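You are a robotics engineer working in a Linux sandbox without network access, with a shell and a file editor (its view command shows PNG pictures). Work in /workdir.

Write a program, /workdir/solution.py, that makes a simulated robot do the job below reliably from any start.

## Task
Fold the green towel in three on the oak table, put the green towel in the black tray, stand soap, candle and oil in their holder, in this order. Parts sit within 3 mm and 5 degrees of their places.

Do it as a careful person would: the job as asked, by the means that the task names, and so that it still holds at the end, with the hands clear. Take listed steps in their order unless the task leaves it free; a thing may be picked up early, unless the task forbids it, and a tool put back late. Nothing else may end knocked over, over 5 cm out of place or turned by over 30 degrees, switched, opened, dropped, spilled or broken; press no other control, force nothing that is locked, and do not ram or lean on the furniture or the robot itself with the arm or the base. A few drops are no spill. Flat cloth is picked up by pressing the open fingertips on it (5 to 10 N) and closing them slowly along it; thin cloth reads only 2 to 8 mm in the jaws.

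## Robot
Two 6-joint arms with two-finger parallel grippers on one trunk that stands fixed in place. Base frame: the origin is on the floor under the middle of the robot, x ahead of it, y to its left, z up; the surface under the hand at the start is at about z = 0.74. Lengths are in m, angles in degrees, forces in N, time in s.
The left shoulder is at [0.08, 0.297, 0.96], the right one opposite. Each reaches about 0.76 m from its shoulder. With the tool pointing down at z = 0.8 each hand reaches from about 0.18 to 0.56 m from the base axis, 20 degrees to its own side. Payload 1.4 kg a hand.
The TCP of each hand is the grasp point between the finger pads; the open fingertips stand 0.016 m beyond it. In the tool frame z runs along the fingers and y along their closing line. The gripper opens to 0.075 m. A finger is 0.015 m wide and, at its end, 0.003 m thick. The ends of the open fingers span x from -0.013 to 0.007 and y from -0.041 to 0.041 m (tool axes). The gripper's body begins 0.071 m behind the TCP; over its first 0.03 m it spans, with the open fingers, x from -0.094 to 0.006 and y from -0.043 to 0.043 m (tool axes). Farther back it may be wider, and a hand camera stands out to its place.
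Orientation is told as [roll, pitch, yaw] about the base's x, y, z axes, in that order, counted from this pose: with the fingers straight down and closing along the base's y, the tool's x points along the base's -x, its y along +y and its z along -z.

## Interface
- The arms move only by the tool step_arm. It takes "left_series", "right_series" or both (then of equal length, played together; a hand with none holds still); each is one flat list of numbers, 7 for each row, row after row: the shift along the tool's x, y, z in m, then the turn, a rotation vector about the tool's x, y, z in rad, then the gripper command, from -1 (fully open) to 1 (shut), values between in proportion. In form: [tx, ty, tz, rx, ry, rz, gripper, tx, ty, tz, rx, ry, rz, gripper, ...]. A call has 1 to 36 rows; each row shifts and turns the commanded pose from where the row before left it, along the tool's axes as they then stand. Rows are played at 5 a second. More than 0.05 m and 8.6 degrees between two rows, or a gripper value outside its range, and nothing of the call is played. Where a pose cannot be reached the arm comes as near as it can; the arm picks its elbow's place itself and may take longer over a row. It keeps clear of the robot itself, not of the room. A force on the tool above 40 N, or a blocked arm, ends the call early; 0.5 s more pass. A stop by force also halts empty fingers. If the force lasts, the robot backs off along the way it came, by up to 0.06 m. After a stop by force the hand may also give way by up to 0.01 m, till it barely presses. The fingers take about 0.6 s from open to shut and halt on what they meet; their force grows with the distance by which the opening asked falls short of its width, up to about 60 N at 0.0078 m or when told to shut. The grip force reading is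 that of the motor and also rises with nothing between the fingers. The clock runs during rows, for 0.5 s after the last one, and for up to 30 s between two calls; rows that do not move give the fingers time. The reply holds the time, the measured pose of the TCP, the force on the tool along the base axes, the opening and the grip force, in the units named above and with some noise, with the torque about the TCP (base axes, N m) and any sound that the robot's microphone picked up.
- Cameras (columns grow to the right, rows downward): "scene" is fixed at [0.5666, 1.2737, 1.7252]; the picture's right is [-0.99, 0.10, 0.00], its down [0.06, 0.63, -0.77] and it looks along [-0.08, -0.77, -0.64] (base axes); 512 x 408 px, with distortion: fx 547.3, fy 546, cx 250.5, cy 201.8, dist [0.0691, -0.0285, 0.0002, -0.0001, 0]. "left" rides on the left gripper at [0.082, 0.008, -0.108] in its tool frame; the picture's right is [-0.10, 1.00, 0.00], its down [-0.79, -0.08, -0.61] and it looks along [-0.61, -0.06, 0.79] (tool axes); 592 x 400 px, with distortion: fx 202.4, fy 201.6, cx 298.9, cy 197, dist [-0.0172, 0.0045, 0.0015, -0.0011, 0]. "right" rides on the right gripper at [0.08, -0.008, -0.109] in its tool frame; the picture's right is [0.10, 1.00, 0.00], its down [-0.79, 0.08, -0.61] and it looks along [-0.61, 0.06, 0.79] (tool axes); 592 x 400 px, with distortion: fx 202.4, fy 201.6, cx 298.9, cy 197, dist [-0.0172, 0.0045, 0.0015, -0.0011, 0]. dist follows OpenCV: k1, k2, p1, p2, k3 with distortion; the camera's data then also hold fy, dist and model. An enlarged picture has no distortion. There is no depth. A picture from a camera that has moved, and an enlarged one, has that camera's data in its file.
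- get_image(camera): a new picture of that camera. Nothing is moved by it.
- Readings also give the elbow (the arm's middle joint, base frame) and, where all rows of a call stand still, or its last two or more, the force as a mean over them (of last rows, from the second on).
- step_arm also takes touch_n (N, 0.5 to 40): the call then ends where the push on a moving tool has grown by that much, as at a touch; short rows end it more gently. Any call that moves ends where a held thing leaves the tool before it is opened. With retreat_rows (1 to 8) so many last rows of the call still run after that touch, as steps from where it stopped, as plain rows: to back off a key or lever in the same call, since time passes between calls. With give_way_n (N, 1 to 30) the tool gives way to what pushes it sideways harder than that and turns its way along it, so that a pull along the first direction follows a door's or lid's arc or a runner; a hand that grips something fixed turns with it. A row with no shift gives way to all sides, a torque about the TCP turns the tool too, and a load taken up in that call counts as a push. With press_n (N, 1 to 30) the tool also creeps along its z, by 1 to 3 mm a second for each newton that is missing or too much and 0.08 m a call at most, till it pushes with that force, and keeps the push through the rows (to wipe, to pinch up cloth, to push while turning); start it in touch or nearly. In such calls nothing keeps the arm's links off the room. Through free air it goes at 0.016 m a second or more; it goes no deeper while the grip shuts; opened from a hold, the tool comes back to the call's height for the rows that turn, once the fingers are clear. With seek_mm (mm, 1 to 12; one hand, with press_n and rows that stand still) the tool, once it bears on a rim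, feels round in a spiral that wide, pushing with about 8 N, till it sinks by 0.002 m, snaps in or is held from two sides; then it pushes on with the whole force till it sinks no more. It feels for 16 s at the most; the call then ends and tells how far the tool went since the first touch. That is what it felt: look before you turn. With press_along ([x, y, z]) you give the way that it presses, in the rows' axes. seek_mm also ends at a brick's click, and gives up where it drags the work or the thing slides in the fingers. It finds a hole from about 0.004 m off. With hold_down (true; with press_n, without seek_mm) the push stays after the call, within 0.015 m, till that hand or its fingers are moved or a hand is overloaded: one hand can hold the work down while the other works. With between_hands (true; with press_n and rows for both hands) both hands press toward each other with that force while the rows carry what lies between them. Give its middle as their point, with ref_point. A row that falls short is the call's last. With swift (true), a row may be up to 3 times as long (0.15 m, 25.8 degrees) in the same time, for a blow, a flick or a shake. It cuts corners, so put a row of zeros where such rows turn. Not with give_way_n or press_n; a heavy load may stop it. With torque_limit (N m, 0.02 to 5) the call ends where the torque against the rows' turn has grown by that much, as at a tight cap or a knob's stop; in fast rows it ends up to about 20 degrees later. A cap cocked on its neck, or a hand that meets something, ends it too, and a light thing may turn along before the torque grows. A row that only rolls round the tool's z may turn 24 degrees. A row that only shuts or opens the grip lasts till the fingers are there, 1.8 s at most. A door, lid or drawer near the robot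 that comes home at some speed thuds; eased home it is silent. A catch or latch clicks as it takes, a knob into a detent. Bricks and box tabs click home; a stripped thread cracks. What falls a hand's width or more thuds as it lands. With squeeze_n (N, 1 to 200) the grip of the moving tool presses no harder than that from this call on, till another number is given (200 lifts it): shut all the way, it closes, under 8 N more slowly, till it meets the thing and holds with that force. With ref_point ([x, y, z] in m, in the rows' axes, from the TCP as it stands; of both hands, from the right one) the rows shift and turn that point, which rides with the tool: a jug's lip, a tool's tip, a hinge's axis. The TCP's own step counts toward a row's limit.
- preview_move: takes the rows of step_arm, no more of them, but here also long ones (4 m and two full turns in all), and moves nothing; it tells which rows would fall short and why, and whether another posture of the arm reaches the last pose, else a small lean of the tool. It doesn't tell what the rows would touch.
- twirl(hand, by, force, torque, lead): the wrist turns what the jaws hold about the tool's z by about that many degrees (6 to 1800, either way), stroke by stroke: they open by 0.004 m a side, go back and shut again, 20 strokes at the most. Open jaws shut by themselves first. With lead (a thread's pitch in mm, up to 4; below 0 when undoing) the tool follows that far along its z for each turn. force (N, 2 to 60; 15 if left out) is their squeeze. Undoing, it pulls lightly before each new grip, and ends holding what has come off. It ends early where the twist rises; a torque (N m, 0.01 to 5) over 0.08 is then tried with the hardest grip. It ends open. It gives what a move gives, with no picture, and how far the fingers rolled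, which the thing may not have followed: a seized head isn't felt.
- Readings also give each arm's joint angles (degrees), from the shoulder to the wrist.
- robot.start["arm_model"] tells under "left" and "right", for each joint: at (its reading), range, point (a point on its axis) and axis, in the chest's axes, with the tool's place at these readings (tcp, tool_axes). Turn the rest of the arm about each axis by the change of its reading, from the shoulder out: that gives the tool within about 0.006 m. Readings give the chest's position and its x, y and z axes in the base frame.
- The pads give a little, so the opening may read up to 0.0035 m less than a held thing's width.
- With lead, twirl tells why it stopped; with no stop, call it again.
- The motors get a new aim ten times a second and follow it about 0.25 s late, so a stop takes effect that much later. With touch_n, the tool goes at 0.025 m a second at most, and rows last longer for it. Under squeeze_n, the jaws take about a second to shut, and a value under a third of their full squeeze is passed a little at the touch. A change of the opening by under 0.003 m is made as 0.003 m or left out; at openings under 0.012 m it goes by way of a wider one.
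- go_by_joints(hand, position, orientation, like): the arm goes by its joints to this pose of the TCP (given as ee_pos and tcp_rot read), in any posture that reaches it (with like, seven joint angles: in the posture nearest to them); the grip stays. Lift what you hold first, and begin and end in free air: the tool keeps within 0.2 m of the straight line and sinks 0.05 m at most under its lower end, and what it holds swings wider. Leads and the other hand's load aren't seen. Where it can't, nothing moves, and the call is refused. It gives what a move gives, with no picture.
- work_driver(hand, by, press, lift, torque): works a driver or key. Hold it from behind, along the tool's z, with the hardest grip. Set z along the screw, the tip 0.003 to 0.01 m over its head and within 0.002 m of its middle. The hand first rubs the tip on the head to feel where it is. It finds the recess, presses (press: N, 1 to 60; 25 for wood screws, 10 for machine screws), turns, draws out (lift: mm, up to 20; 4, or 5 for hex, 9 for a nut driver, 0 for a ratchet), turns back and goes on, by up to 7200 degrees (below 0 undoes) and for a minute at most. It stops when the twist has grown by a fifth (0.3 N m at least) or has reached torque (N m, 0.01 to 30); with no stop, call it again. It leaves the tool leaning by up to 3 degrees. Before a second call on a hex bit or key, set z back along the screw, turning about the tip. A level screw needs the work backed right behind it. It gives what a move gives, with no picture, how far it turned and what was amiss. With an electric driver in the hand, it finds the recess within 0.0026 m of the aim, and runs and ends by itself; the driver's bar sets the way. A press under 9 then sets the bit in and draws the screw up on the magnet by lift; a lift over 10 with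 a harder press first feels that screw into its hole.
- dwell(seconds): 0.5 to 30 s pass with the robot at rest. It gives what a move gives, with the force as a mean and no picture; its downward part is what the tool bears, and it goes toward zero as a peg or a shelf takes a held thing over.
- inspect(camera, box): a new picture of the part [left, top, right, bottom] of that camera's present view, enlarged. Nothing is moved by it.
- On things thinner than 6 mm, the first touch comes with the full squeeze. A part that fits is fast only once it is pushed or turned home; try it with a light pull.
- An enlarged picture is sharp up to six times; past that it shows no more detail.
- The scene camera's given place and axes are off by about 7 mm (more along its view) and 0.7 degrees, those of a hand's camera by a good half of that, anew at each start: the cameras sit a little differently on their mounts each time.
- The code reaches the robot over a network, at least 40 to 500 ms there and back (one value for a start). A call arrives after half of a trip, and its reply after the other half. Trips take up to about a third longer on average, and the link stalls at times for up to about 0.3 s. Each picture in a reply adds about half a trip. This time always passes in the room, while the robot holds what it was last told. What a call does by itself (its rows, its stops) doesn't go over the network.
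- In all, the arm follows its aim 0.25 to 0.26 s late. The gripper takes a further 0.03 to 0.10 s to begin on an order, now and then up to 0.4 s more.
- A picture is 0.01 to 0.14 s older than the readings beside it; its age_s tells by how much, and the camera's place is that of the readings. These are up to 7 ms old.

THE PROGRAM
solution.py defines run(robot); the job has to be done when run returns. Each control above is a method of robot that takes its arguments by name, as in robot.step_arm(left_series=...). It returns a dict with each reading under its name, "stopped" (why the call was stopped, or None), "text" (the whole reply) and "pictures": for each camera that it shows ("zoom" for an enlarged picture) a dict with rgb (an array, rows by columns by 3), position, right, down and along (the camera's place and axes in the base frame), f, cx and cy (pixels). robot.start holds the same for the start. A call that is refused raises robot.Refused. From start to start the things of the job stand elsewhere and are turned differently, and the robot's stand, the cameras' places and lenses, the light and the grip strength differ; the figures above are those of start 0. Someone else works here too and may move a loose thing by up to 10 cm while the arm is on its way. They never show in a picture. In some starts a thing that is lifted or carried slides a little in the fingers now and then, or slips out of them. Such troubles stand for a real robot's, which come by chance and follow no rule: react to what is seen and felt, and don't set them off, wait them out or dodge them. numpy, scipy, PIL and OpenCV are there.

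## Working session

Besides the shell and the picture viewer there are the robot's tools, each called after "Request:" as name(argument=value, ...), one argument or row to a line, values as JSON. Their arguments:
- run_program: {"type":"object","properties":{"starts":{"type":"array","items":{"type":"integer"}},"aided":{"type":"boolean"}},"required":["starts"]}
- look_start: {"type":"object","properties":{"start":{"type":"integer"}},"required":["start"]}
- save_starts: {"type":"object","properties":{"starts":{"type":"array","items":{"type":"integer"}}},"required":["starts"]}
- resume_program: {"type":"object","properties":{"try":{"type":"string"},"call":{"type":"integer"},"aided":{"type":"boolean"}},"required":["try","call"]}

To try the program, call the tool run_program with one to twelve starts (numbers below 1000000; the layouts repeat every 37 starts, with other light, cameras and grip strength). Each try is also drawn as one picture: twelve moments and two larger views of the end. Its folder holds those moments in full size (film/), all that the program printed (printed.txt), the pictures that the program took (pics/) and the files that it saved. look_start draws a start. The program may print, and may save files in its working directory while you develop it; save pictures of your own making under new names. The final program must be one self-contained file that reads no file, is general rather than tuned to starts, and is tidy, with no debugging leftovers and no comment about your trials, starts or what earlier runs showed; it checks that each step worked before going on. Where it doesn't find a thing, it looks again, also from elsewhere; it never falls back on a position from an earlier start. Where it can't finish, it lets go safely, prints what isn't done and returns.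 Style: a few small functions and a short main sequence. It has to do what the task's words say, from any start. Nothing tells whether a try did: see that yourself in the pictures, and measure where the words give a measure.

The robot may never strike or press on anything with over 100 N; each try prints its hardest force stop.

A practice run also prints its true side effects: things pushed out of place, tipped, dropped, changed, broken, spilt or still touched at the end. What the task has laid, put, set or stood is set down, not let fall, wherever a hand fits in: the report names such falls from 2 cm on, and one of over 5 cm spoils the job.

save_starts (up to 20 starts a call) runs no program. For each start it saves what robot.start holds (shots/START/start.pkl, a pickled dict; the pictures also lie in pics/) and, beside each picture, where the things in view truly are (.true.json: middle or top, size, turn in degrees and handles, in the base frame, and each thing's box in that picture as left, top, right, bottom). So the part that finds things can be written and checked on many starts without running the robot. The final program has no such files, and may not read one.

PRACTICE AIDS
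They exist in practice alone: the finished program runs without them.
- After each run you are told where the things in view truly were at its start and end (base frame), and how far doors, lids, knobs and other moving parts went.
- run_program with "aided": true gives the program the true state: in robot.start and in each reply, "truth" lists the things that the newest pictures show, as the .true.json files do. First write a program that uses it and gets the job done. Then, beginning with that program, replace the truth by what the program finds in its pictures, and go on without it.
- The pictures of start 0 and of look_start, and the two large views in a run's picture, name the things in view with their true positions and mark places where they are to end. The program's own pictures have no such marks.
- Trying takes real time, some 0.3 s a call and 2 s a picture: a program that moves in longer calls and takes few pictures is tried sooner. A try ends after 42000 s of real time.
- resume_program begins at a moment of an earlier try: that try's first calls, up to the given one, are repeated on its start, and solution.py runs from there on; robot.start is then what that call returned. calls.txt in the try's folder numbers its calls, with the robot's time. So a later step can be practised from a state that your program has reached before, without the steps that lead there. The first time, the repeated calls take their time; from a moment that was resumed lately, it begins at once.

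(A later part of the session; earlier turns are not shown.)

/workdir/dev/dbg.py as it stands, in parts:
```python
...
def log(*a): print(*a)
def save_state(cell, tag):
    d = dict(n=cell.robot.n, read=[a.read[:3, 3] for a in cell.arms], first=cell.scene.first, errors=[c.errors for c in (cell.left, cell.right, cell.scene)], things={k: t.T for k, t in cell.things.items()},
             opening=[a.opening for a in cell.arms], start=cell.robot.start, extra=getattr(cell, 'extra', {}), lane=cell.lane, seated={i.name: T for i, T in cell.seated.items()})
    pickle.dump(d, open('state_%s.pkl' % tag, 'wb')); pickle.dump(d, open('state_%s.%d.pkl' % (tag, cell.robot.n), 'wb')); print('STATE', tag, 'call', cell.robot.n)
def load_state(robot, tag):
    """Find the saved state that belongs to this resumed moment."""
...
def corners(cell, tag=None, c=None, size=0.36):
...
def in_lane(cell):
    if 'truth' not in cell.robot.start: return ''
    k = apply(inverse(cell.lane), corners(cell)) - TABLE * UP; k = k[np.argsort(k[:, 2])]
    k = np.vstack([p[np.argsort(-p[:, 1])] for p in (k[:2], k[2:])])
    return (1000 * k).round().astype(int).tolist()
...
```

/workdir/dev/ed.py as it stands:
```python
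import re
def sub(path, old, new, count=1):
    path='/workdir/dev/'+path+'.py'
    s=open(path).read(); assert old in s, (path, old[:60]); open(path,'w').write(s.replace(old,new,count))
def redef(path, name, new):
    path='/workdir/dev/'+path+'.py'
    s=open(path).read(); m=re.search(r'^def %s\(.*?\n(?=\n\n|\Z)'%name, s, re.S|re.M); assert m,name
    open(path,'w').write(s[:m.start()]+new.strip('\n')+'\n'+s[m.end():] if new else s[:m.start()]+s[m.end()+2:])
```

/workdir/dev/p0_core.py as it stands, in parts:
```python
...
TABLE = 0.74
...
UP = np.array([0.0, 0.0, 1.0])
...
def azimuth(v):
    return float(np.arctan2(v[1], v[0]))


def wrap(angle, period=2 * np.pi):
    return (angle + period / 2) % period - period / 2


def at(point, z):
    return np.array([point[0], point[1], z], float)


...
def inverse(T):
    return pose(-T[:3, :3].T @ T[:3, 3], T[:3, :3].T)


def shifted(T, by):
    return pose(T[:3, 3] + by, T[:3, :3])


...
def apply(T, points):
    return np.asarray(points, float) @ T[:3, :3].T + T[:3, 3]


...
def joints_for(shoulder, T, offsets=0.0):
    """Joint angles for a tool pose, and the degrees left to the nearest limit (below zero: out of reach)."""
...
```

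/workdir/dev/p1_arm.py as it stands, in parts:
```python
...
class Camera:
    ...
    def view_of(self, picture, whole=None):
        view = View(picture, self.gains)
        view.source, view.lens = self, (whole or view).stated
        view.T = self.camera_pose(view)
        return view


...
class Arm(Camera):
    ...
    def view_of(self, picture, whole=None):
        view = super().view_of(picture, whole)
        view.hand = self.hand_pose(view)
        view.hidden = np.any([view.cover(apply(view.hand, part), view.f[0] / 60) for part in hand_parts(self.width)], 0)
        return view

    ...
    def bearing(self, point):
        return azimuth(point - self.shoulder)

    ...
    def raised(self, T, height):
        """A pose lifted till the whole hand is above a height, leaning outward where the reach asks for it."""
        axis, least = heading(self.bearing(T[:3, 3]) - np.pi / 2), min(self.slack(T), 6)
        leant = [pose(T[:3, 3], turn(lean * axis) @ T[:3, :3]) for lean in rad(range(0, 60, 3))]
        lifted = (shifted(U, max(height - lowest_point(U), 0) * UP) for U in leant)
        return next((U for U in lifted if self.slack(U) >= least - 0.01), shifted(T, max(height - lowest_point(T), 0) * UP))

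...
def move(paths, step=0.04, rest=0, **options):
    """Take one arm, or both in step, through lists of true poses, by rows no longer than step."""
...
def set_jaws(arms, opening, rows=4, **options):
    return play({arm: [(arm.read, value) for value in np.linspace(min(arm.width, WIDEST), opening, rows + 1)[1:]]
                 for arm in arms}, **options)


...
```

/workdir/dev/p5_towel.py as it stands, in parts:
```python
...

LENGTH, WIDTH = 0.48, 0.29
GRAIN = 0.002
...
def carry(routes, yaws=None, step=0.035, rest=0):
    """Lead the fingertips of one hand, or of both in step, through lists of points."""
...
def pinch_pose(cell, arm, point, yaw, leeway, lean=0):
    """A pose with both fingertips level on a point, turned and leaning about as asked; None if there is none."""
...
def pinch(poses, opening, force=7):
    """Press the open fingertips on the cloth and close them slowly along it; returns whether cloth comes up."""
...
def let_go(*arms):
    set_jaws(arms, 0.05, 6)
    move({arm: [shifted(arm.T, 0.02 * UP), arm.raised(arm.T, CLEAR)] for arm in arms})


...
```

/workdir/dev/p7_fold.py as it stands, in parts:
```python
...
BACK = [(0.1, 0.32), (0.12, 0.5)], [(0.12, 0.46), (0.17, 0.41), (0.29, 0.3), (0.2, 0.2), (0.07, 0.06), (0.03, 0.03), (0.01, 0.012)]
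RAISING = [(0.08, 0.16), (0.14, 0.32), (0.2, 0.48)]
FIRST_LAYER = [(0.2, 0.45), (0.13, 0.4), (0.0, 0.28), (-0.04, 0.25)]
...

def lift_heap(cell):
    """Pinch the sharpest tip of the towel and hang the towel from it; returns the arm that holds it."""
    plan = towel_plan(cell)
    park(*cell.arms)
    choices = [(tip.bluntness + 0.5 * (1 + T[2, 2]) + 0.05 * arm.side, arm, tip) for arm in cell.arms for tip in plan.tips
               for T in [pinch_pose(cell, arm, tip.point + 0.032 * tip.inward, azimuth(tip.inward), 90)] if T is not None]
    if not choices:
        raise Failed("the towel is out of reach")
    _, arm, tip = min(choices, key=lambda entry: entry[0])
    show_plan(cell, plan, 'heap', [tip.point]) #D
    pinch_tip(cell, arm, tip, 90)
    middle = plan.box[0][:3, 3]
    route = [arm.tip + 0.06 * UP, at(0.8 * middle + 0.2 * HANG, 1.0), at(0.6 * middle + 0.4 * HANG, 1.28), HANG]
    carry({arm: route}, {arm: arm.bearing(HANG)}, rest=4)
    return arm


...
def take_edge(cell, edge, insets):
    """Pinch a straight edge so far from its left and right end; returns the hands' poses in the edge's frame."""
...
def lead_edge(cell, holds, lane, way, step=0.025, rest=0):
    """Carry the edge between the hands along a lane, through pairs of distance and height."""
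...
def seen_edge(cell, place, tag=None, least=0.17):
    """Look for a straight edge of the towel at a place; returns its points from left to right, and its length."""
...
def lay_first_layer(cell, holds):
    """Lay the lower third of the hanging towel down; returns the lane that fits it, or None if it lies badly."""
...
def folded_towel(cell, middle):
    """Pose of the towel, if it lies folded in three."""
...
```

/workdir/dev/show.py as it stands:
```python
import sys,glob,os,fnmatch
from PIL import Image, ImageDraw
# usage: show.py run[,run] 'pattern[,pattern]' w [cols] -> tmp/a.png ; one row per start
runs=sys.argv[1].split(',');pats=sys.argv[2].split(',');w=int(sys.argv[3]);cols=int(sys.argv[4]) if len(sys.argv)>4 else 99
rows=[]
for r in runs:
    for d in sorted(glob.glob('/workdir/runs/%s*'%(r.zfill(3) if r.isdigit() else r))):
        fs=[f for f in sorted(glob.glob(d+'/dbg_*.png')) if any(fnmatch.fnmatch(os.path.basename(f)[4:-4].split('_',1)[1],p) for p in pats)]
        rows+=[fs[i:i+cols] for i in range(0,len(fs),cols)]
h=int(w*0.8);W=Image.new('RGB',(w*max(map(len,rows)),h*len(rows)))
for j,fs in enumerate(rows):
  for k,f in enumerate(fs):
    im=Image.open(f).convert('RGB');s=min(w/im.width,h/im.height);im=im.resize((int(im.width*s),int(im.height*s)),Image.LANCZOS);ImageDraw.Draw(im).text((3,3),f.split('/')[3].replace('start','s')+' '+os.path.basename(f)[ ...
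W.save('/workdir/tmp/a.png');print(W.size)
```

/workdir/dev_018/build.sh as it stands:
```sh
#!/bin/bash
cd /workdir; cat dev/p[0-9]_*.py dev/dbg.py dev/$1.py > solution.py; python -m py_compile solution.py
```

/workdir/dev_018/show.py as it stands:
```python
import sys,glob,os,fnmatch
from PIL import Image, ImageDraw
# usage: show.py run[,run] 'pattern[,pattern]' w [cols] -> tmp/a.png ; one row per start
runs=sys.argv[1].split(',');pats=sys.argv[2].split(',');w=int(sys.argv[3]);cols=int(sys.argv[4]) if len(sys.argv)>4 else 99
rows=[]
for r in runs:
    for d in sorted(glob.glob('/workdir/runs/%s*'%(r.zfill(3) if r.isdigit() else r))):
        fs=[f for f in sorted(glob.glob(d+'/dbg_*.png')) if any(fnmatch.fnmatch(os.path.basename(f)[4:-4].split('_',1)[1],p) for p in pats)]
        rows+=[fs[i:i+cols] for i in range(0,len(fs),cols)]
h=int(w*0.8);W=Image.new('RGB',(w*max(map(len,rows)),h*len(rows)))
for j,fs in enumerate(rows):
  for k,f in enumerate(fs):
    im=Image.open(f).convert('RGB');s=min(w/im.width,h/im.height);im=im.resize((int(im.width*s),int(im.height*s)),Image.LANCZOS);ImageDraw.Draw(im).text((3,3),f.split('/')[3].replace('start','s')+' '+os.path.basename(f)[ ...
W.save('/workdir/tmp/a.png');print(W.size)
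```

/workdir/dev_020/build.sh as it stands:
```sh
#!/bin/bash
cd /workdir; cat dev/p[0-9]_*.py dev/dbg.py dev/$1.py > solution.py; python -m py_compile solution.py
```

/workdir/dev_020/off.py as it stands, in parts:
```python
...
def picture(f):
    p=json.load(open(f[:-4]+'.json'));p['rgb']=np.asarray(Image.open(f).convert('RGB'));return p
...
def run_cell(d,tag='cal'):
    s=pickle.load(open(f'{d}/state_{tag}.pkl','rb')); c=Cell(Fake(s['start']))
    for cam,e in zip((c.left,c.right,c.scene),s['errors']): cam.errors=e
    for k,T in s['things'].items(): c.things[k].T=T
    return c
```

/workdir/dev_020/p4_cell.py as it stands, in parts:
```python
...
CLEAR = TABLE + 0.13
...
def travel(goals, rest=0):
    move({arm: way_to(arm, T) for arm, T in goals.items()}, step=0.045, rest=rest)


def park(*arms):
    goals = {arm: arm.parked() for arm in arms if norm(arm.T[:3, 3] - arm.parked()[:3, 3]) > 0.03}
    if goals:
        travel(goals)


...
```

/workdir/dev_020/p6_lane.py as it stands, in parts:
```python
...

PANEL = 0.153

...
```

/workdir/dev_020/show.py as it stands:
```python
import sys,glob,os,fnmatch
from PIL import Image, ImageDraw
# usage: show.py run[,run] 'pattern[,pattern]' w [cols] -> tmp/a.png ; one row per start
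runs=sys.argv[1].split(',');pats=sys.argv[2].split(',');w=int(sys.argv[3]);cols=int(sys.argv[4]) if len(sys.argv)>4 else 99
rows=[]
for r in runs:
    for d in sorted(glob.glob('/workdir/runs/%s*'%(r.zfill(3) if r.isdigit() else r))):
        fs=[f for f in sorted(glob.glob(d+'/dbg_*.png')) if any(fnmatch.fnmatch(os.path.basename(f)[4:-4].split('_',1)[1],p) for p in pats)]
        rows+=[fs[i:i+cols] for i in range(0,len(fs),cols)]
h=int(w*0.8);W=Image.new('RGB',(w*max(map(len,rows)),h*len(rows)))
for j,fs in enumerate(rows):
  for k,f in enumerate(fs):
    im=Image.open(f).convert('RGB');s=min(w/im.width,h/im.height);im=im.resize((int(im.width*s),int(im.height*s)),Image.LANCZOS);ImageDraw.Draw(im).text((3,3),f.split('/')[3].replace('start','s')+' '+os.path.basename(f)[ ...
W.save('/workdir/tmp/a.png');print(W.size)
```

```bash
cd /workdir && python dev/show.py 021_start12,021_start16,021_start19,021_start24,021_start26,021_start36 'flaps,hang*,open,first,last,pack' 220 8
```

```text
(1760, 1056)
```

View /workdir/tmp/a.png

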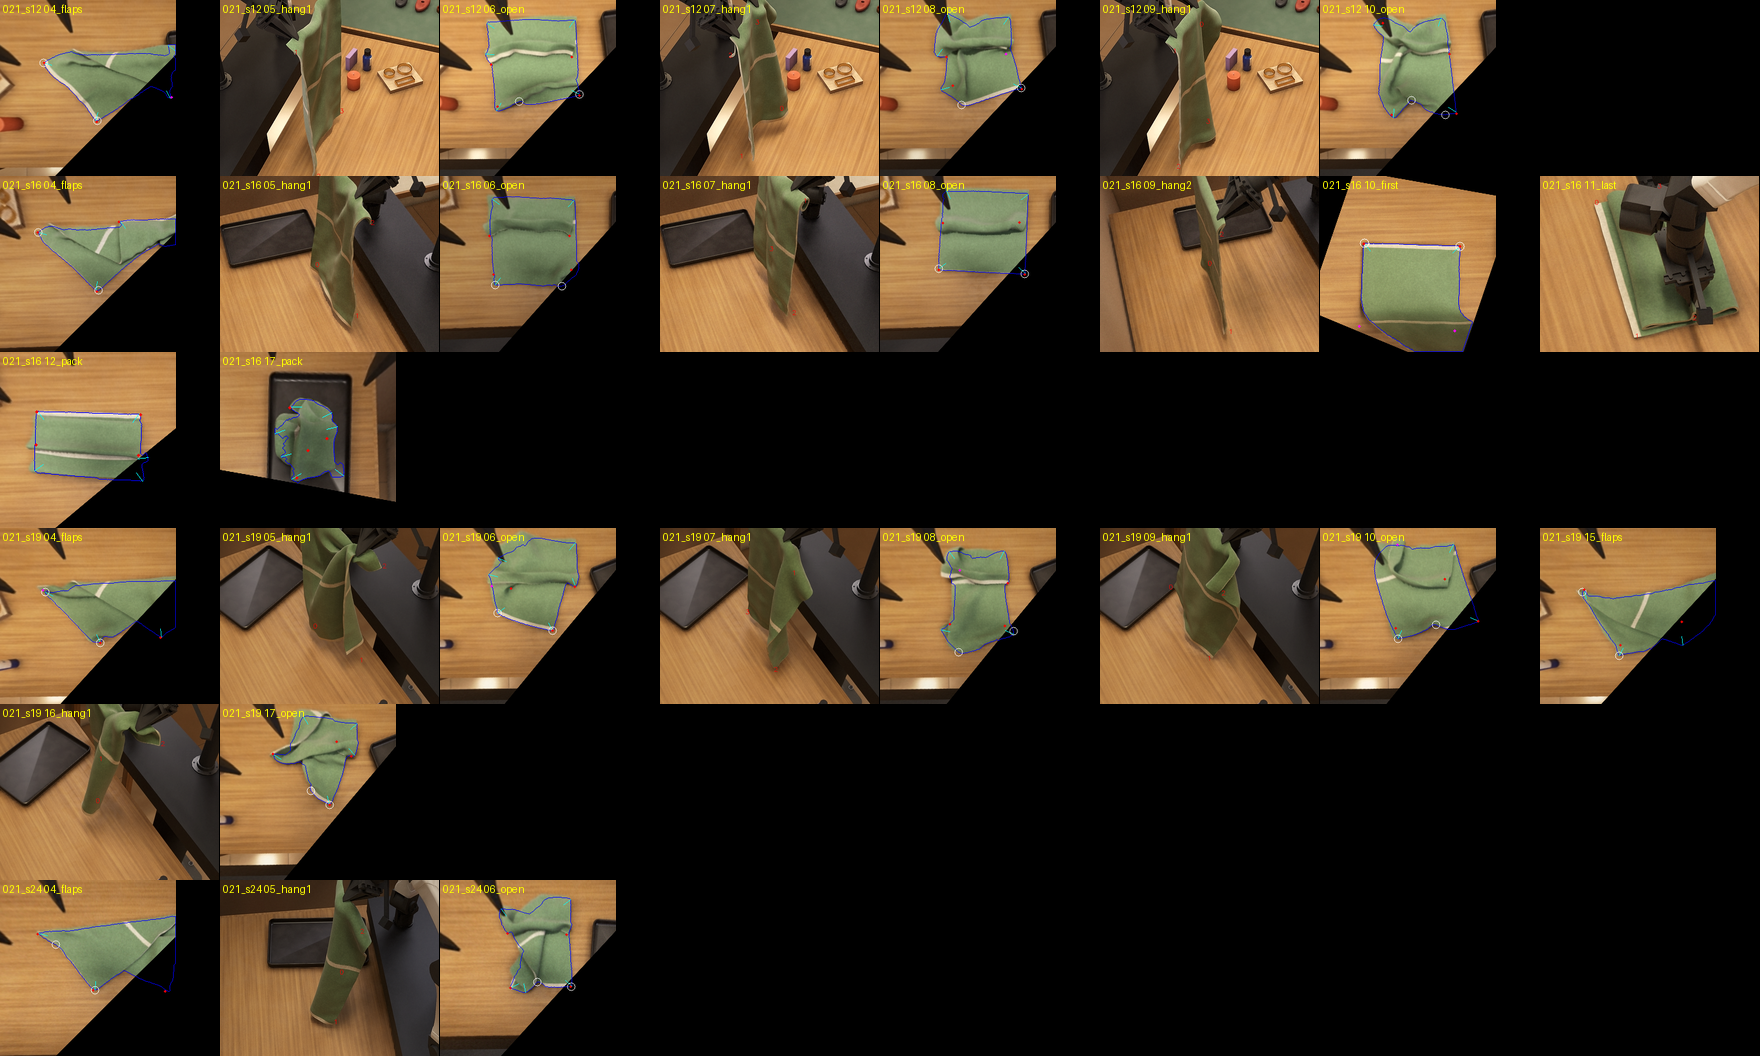

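```bash
cd /workdir
python - <<'EOF'
import glob
from PIL import Image, ImageDraw
fs=[]
for s in (3,10,12,15,16,19,24,26,28,29,30,36):
    fs+=[sorted(glob.glob(f'/workdir/runs/021_start{s}/dbg_*_heap.png'))[0]]
W=Image.new('RGB',(6*300,600))
for k,f in enumerate(fs):
    im=Image.open(f).convert('RGB');w=im.width;im=im.crop((w*0.15,w*0.15,w*0.85,w*0.85)).resize((300,300),Image.LANCZOS);ImageDraw.Draw(im).text((3,3),f.split('/')[3],fill=(255,255,0));W.paste(im,(300*(k%6),300*(k//6)))
W.save('/workdir/tmp/b.png')
EOF
python dev/show.py 021_start28,021_start30,021_start16 'flaps,hang1,open,last,up1,up2,over,down' 220 8
```

```text
(1760, 704)
```

View /workdir/tmp/b.png

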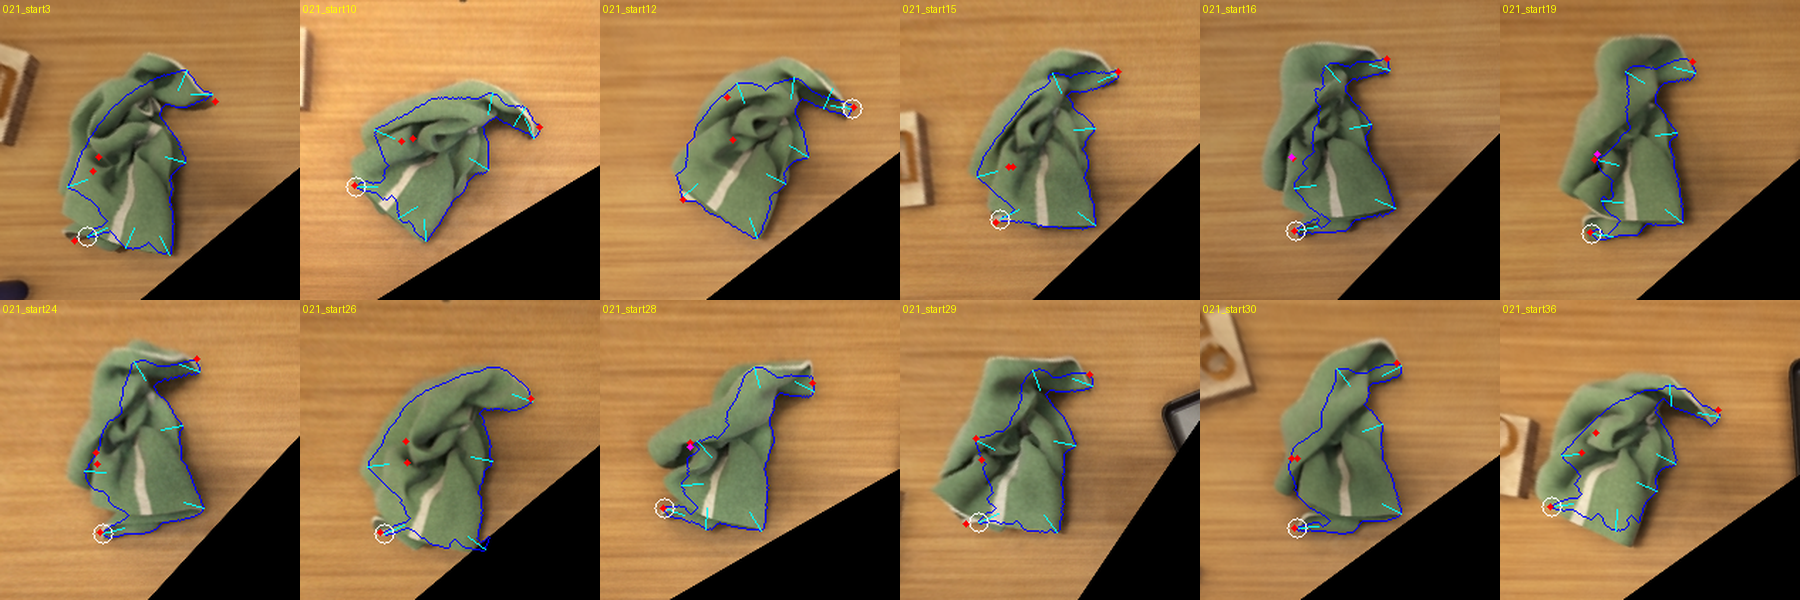

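View /workdir/tmp/a.png

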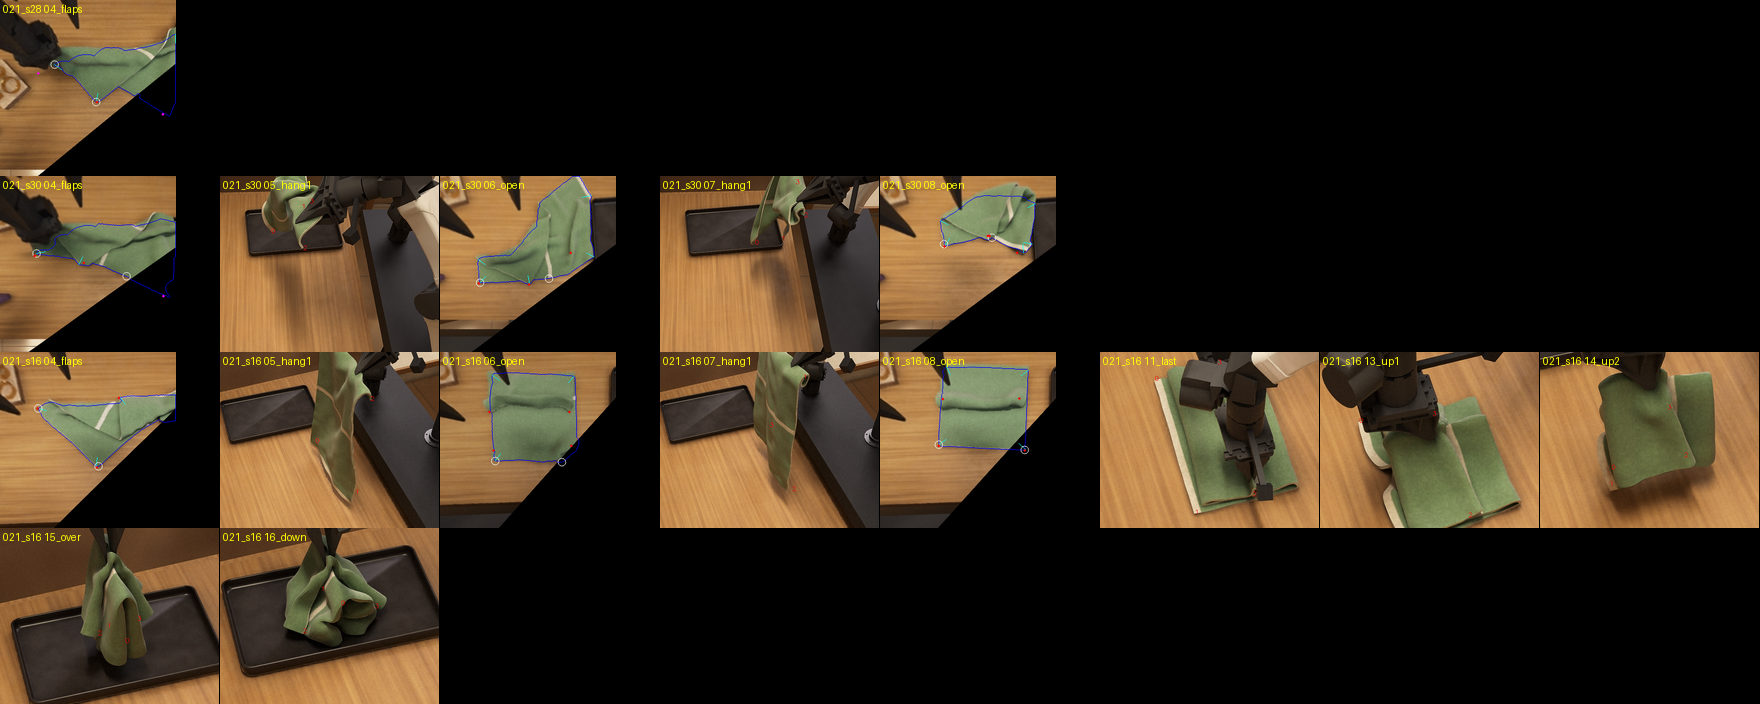

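```bash
cd /workdir && grep -E "STATE|HANG|FIRST" runs/021_start16/log.txt; sed -n '/STATE open call/,/STATE pack/p' runs/021_start16/log.txt | grep -E "^  #" | tail -14 | cut -c1-150; echo; grep -B3 "did not get" runs/021_start28/log.txt | cut -c1-220; grep -B2 -A1 OFF runs/021_start3/log.txt | cut -c1-250;  grep -B2 -A1 -m1 OFF runs/021_start10/log.txt | cut -c1-250; grep -h HANG runs/021_start{12,19}/log.txt
```

```text
STATE cal call 55
STATE clear call 59
STATE flaps call 90
HANG [[-27, 115, 32], [9, -167, 41], [-40, 132, 456], [-35, -137, 456]]
STATE open call 109
HANG [[-36, 105, 81], [-41, -183, 79], [-41, 82, 479], [-40, -170, 427]]
STATE open call 128
HANG [[212, 140, 34], [228, -151, 38], [207, 147, 457], [195, -143, 458]]
FIRST [[215, 136, 3], [208, -160, 3], [-39, 150, 228], [-53, -143, 234]]
STATE first call 148
STATE pack call 158
  #132 t=306/719 R19 [ 0.333 -0.103  1.02 ] w49.5 F[2 1 2]   
  #134 t=311/722 R18 [ 0.015 -0.521  1.027] w49.5 F[0 0 0]   
  #135 t=317/726 L26 [0.382 0.045 0.803] w45.6 F[-3  2  1]   
  #136 t=323/729 R26 [ 0.36  -0.209  0.803] w45.6 F[0 0 2]   
  #137 t=325/731 L4 [0.379 0.044 0.766] w45.6 F[0 0 2] R4 [ 0.362 -0.206  0.77 ] w45.6 F[0 0 1]   
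  #138 t=334/776 L16 [0.381 0.045 0.758] w5.9 F[-2  1  9] R16 [ 0.364 -0.207  0.757] w5.5 F[ 0  0 10] {'press_n': 7, 'press_along': [0.138867456440148
  #139 t=336/787 L5 [0.379 0.045 0.772] w5.5 F[ 0  0 -1] R5 [ 0.362 -0.207  0.773] w5.1 F[ 0  0 -1]   
  #141 t=341/809 L18 [0.524 0.092 1.224] w5.5 F[-3  1 -2] R18 [ 0.519 -0.163  1.212] w5.1 F[-2 -1 -2]   
  #145 t=346/827 L15 [0.296 0.099 1.006] w3.5 F[-1  0 -1] R15 [ 0.293 -0.164  1.008] w5.1 F[4 3 3]   
  #149 t=352/850 L21 [0.441 0.086 0.777] w3.5 F[ 3 -2  5] R21 [ 0.429 -0.172  0.783] w5.1 F[4 3 0]   
  #152 t=360/872 L6 [0.438 0.089 0.775] w49.5 F[ 0  1 -1] R6 [ 0.425 -0.174  0.782] w49.9 F[1 0 0]   
  #153 t=362/874 L3 [0.438 0.089 0.885] w49.5 F[-4  2 -1] R3 [ 0.426 -0.175  0.889] w49.9 F[ 0  1 -1]   
  #154 t=367/879 L24 [0.029 0.542 1.031] w49.5 F[-1  2  3] R24 [ 0.015 -0.521  1.027] w49.9 F[ 0 -3  3]   
  #157 t=373/884 R19 [ 0.395 -0.124  1.022] w49.9 F[-2 -2 -2]   

  #109 t=210/554 L24 [0.003 0.56  1.059] w74.6 F[ 0 -3 -2]   
  #110 t=213/566 R12 [ 0.422 -0.092  0.822] w3.6 F[ 0 -1  1]   
  #111 t=214/573 L4 [0.003 0.559 1.059] w74.6 F[ 1 -1 -1] R4 [ 0.419 -0.093  0.821] w74.6 F[2 2 0]   
FAILED the left hand did not get where it was sent ['step', 'fold_towel', 'trail_out', 'lead_edge', 'move']
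  #68 t=117/194 R36 [0.41  0.05  0.808] w46.0 F[-1 -1  2]   ["right hand out of reach, approached as far as the arm can: row 10 (row 10: the arm can't take that pose from this posture; short by 0.002 m and 4.0 degrees)"]
  #69 t=119/202 R8 [0.407 0.044 0.784] w46.0 F[2 2 0]   
OFF right [  6. -34.  14.]
Traceback (most recent call last):
OFF right [ 1. 35. -2.]
  #221 t=403/1354 R8 [ 0.315 -0.164  0.998] w74.9 F[-1  1  1]   ['right hand out of reach, approached as far as the arm can: row 3 (row 3: joint 5, 6 at its end (1 is at the shoulder); short by 0.004 m and 0.0 degrees)']
HANG [[-26, 102, 29], [-5, -190, 42], [-40, 124, 452], [-29, -146, 452]]
HANG [[47, 84, 59], [20, -166, 93], [-62, 54, 388], [-56, -123, 419]]
HANG [[-69, 59, 7], [-42, -170, 37], [-47, 69, 379], [-35, -140, 450]]
HANG [[0, 63, 114], [1, -89, 37], [-75, 109, 466], [-44, -138, 437]]
HANG [[-2, 45, 3], [-35, -155, 34], [-64, 5, 367], [-30, -143, 457]]
HANG [[-36, 26, 7], [-61, -238, 94], [14, 68, 385], [-31, -110, 473]]
HANG [[-15, -72, 55], [-37, -140, 181], [-73, 106, 458], [-49, -142, 424]]
```

```bash
cd /workdir && grep -E "#6[5-9] " runs/021_start3/log.txt | cut -c1-120; sed -n '66,70p' runs/021_start3/calls.txt | cut -c1-200; grep -E "#10[2-7] " runs/021_start28/log.txt | cut -c1-330; grep -h -o -E "(left|right) hand out of reach.*" runs/021_*/log.txt | sed -E 's/.*\(row [0-9]+: //; s/short by.*//' | sort | uniq -c
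```

```text
  #65 t=106/174 R19 [ 0.015 -0.539  1.03 ] w75.0 F[ 0 -2  3]   
  #66 t=114/183 R32 [0.415 0.047 0.814] w46.0 F[-4 -4  0]   
  #68 t=117/194 R36 [0.41  0.05  0.808] w46.0 F[-1 -1  2]   ["right hand out of reach, approached as far as the arm can:
  #69 t=119/202 R8 [0.407 0.044 0.784] w46.0 F[2 2 0]   
66 113.9 s step_arm
67 114.0 s get_image
68 116.7 s step_arm
69 119.0 s step_arm
  #102 t=196/496 L2 [0.433 0.027 0.897] w3.6 F[ 3 -6 -1] R2 [ 0.433 -0.165  0.897] w3.9 F[2 4 2]   
  #103 t=197/502 L2 [0.434 0.029 0.897] w3.6 F[ 3 -7  0] R2 [ 0.434 -0.168  0.897] w3.9 F[2 5 1]   
  #104 t=198/507 L2 [0.435 0.03  0.898] w3.6 F[ 3 -7  0] R2 [ 0.434 -0.169  0.898] w3.9 F[2 4 3]   
  #105 t=199/513 L2 [0.435 0.032 0.897] w3.6 F[ 3 -9  0] R2 [ 0.435 -0.17   0.898] w3.9 F[2 7 1]   
  #106 t=200/518 L2 [0.436 0.033 0.897] w3.6 F[ 4 -9 -2] R2 [ 0.436 -0.171  0.898] w3.9 F[2 7 1]   
  #107 t=202/530 L16 [0.454 0.023 1.122] w3.6 F[ 3 -2  0] R16 [ 0.446 -0.169  1.132] w3.9 F[-1  0 -3]   ['left hand out of reach, approached as far as the arm can: row 8 (row 8: joint 4 at its end (1 is at the shoulder); short by 0.024 m and 4.0 degrees)']
      1 joint 4 at its end (1 is at the shoulder); 
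      3 joint 5 at its end (1 is at the shoulder); 
      2 joint 5, 6 at its end (1 is at the shoulder); 
      2 joint 6 at its end (1 is at the shoulder); 
      1 the arm can't take that pose from this posture; 
      1 the arm would meet the robot's body; 
```

```bash
cd /workdir && python - <<'EOF'
import glob,json
import numpy as np
from scipy.spatial.transform import Rotation
exec(open('dev/off.py').read())
fs=sorted(glob.glob('runs/021_start3/pics/*right.json'))
print(fs[-3:])
c=run_cell('runs/021_start3')
p=picture(fs[-1][:-5]+'.png'); v=c.right.view_of(p); read=v.lens@inverse(c.right.mount)
print(read, np.degrees(joints_for(c.right.shoulder,read)[0]))
EOF
python dev/show.py 021_start3 'close' 300
```

```text
['runs/021_start3/pics/071_right.json', 'runs/021_start3/pics/077_right.json', 'runs/021_start3/pics/082_right.json']
[[ 0.402 -0.915  0.006  0.415]
 [-0.915 -0.403 -0.016  0.047]
 [ 0.017  0.001 -1.     0.813]
 [ 0.     0.     0.     1.   ]] [49.239 67.097 25.134 74.475 -0.829 64.493]
(600, 720)
```

```bash
cd /workdir && ls runs/021_start16/pics | tail -22 | tr '\n' ' '; python - <<'EOF'
import glob
from PIL import Image
fs=sorted(glob.glob('/workdir/runs/021_start16/pics/*.png'))
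z=[f for f in fs if 'zoom' in f]; r=[f for f in fs if 'right' in f]
W=Image.new('RGB',(1700,480))
for k,f in enumerate([z[-7],z[-6],r[-2]]):
    im=Image.open(f).convert('RGB')
    if k==2: im=im.crop((180,40,420,230))
    W.paste(im.resize((int(im.width*450/im.height),450),Image.LANCZOS),(566*k,0))
W.save('/workdir/tmp/a.png')
EOF
```

```text
194_scene.json 194_scene.png 195_zoom.json 195_zoom.png 197_scene.json 197_scene.png 198_zoom.json 198_zoom.png 200_scene.json 200_scene.png 201_zoom.json 201_zoom.png 203_scene.json 203_scene.png 204_zoom.json 204_zoom.png 209_scene.json 209_scene.png 210_zoom.json 210_zoom.png 212_right.json 212_right.png 
```

View /workdir/tmp/a.png

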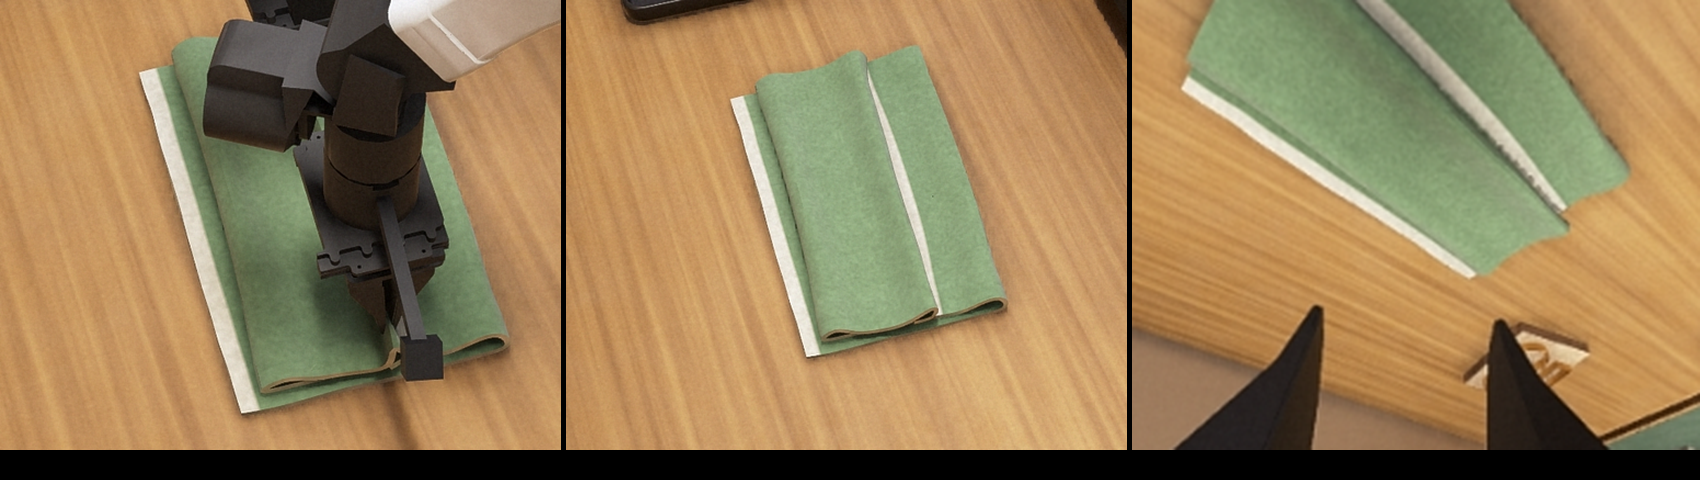

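```bash
cd /workdir/dev
python - <<'EOF'
from ed import *
sub('p5_towel','LENGTH, WIDTH = 0.48, 0.29','WIDTH = 0.295')
sub('p6_lane','PANEL = 0.153','PANEL = 0.165')
s=open('p7_fold.py').read()
a=s.index('RAISING ='); b=s.index('def lift_heap')
s=s[:a]+'''RAISING = [(0.08, 0.16), (0.14, 0.32), (0.21, 0.48)]
FIRST_LAYER = [(0.21, 0.46), (0.13, 0.425), (0.08, 0.39), (-0.01, 0.32)]
UPPER_LAYERS = [(-0.067, 0.27), (0.052, 0.26), (0.152, 0.19), (0.222, 0.11), (0.172, 0.12), (0.11, 0.09), (0.07, 0.06)]


'''+s[b:]
open('p7_fold.py','w').write(s)
open('x10.py','w').write('''def side_shot(cell, tag, p, size=0.2):
    corners(cell, tag, at(p, TABLE + 0.03), size)
def carry_pack(cell, T):
    arm = cell.right
    grip = pinch_pose(cell, arm, at(T[:3, 3], TABLE + 0.014), azimuth(T[:3, 0]), 0)
    arm.opening = 0.07
    travel({arm: arm.raised(grip, TABLE + 0.05)})
    pinch({arm: grip}, 0.07, 9)
    log('MID', round(1000 * arm.width, 1))
    carry({arm: [at(arm.tip, TABLE + 0.08)]}, step=0.015); corners(cell, 'up1', arm.tip, 0.2)
    carry({arm: [at(arm.tip, TABLE + 0.14)]}, step=0.015); corners(cell, 'up2', arm.tip - 0.1 * UP, 0.2)
    goal = cell.tray.T[:3, 3]
    yaw = arm.bearing(goal) + wrap(azimuth(cell.tray.T[:3, 0]) - arm.bearing(goal), np.pi)
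    carry({arm: [at((arm.tip + goal) / 2, TABLE + 0.14), at(goal, TABLE + 0.14)]}, {arm: yaw}, step=0.015, rest=3)
    corners(cell, 'over', arm.tip - 0.1 * UP, 0.25)
    carry({arm: [at(goal, TABLE + 0.07)]}, step=0.015); corners(cell, 'down', goal, 0.25)
    carry({arm: [at(goal, TABLE + 0.02)]}, step=0.015)
    set_jaws([arm], 0.07, 8)
    move({arm: [shifted(arm.T, 0.02 * UP), arm.raised(arm.T, CLEAR)]})
    park(arm); side_shot(cell, 'side', goal, 0.25)
    folded_towel(cell, goal)
def experiment(robot):
    cell = load_state(robot, 'open')
    edge, length = seen_edge(cell, cell.lane, 'open')
    holds = take_edge(cell, edge, (0.025, 0.025))
    lane = lay_first_layer(cell, holds)
    lead_edge(cell, holds, lane, UPPER_LAYERS[:-1])
    cell.extra.update(holds={a.name: T for a, T in holds.items()}, lane=lane); save_state(cell, 'upper')
    lead_edge(cell, holds, lane, UPPER_LAYERS[-1:], 0.015)
    log('LAST', in_lane(cell))
    let_go(*cell.arms); park(*cell.arms)
    side_shot(cell, 'side', apply(lane, [0.08, 0, 0]))
    T = folded_towel(cell, apply(lane, [PANEL / 2, 0, 0]))
    cell.extra['pack'] = T; save_state(cell, 'pack')
    carry_pack(cell, T)
''')
EOF
./build.sh x10
```

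```text
(no output)
```

Request:
resume_program(
  try="021_start16",
  call=128,
  aided=true,
)

```text
start 16: the program ran to its end; ended at 409 s after 58 calls; force stops 0; side effects: none; picture: runs/022_start16/film.png
truly, at the start (base frame, m): green towel middle [0.402, -0.013, 0.768], its own corners [[0.291, 0.049, 0.747], [0.392, 0.048, 0.742], [0.529, -0.086, 0.743], [0.395, 0.051, 0.764]], 18% lying open; guest tray top [0.415, -0.427, 0.745], turned -93.0 degrees; stone holder middle [0.621, 0.27, 0.755], turned 11.0 degrees; guest soap middle [0.254, 0.446, 0.77], turned -29.0 degrees; votive candle middle [0.433, 0.455, 0.767], turned -173.0 degrees; bath oil middle [0.279, 0.336, 0.782], turned -2.0 degrees
truly, at the end (base frame, m): green towel middle [0.426, -0.434, 0.768], its own corners [[0.336, -0.45, 0.748], [0.459, -0.489, 0.748], [0.525, -0.37, 0.766], [0.363, -0.342, 0.769]], 20% lying open; oak table top [0.485, -0.03, 0.74], turned 90.0 degrees; guest tray top [0.415, -0.427, 0.745], turned -93.0 degrees; stone holder middle [0.621, 0.27, 0.755], turned 11.0 degrees; guest soap middle [0.254, 0.446, 0.77], turned -29.0 degrees; votive candle middle [0.433, 0.455, 0.767], turned -173.0 degrees; bath oil middle [0.279, 0.336, 0.782], turned -2.0 degrees; black tray middle [0.415, -0.427, 0.751], turned -93.0 degrees
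EXC
```

```bash
cd /workdir; ls -d runs/022*; grep -v "^  #" runs/022*/log.txt | cut -c1-200; python dev/show.py 22 'side,pack,up*,over,down' 400 4
```

```text
runs/022_start16
loaded /workdir/runs/021_start16/state_open.pkl
EDGE open [[24, 100], [6, -194]] 0.295
PEG [5.5, 5.1] 0.244 tilt 8 twist [1, 1] l:c2@35 r:c3@35
HANG [[221, 135, 34], [202, -160, 42], [218, 146, 456], [199, -145, 464]]
FIRST [[191, 132, 3], [175, -161, 3], [-5, 149, 297], [-26, -144, 310]]
EDGE first [[173, -162], [189, 132]] 0.294
STATE upper call 149
LAST [[188, 134, 3], [175, -161, 3], [86, 137, 36], [54, -154, 56]]
PACK [0.333 0.169] 0.9 ([[147, 0, 3], [-147, 0, 3], [-148, 105, 14], [146, 122, 16]], 0.34, 0.788)
STATE pack call 160
MID 14.8
PACK [0.23  0.172] 0.74 ([[65, 0, 8], [-65, 0, 8], [-91, 133, 26], [71, 111, 29]], 0.2, 0.812)
Traceback (most recent call last):
  File "solution.py", line 1849, in run
    try: experiment(Spy(robot))
         ~~~~~~~~~~^^^^^^^^^^^^
  File "solution.py", line 1959, in experiment
    carry_pack(cell, T)
    ~~~~~~~~~~^^^^^^^^^
  File "solution.py", line 1945, in carry_pack
    folded_towel(cell, goal)
    ~~~~~~~~~~~~^^^^^^^^^^^^
  File "solution.py", line 1417, in folded_towel
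    raise Failed("the towel does not lie folded in three")
<run_path>.Failed: the towel does not lie folded in three
(1600, 640)
```

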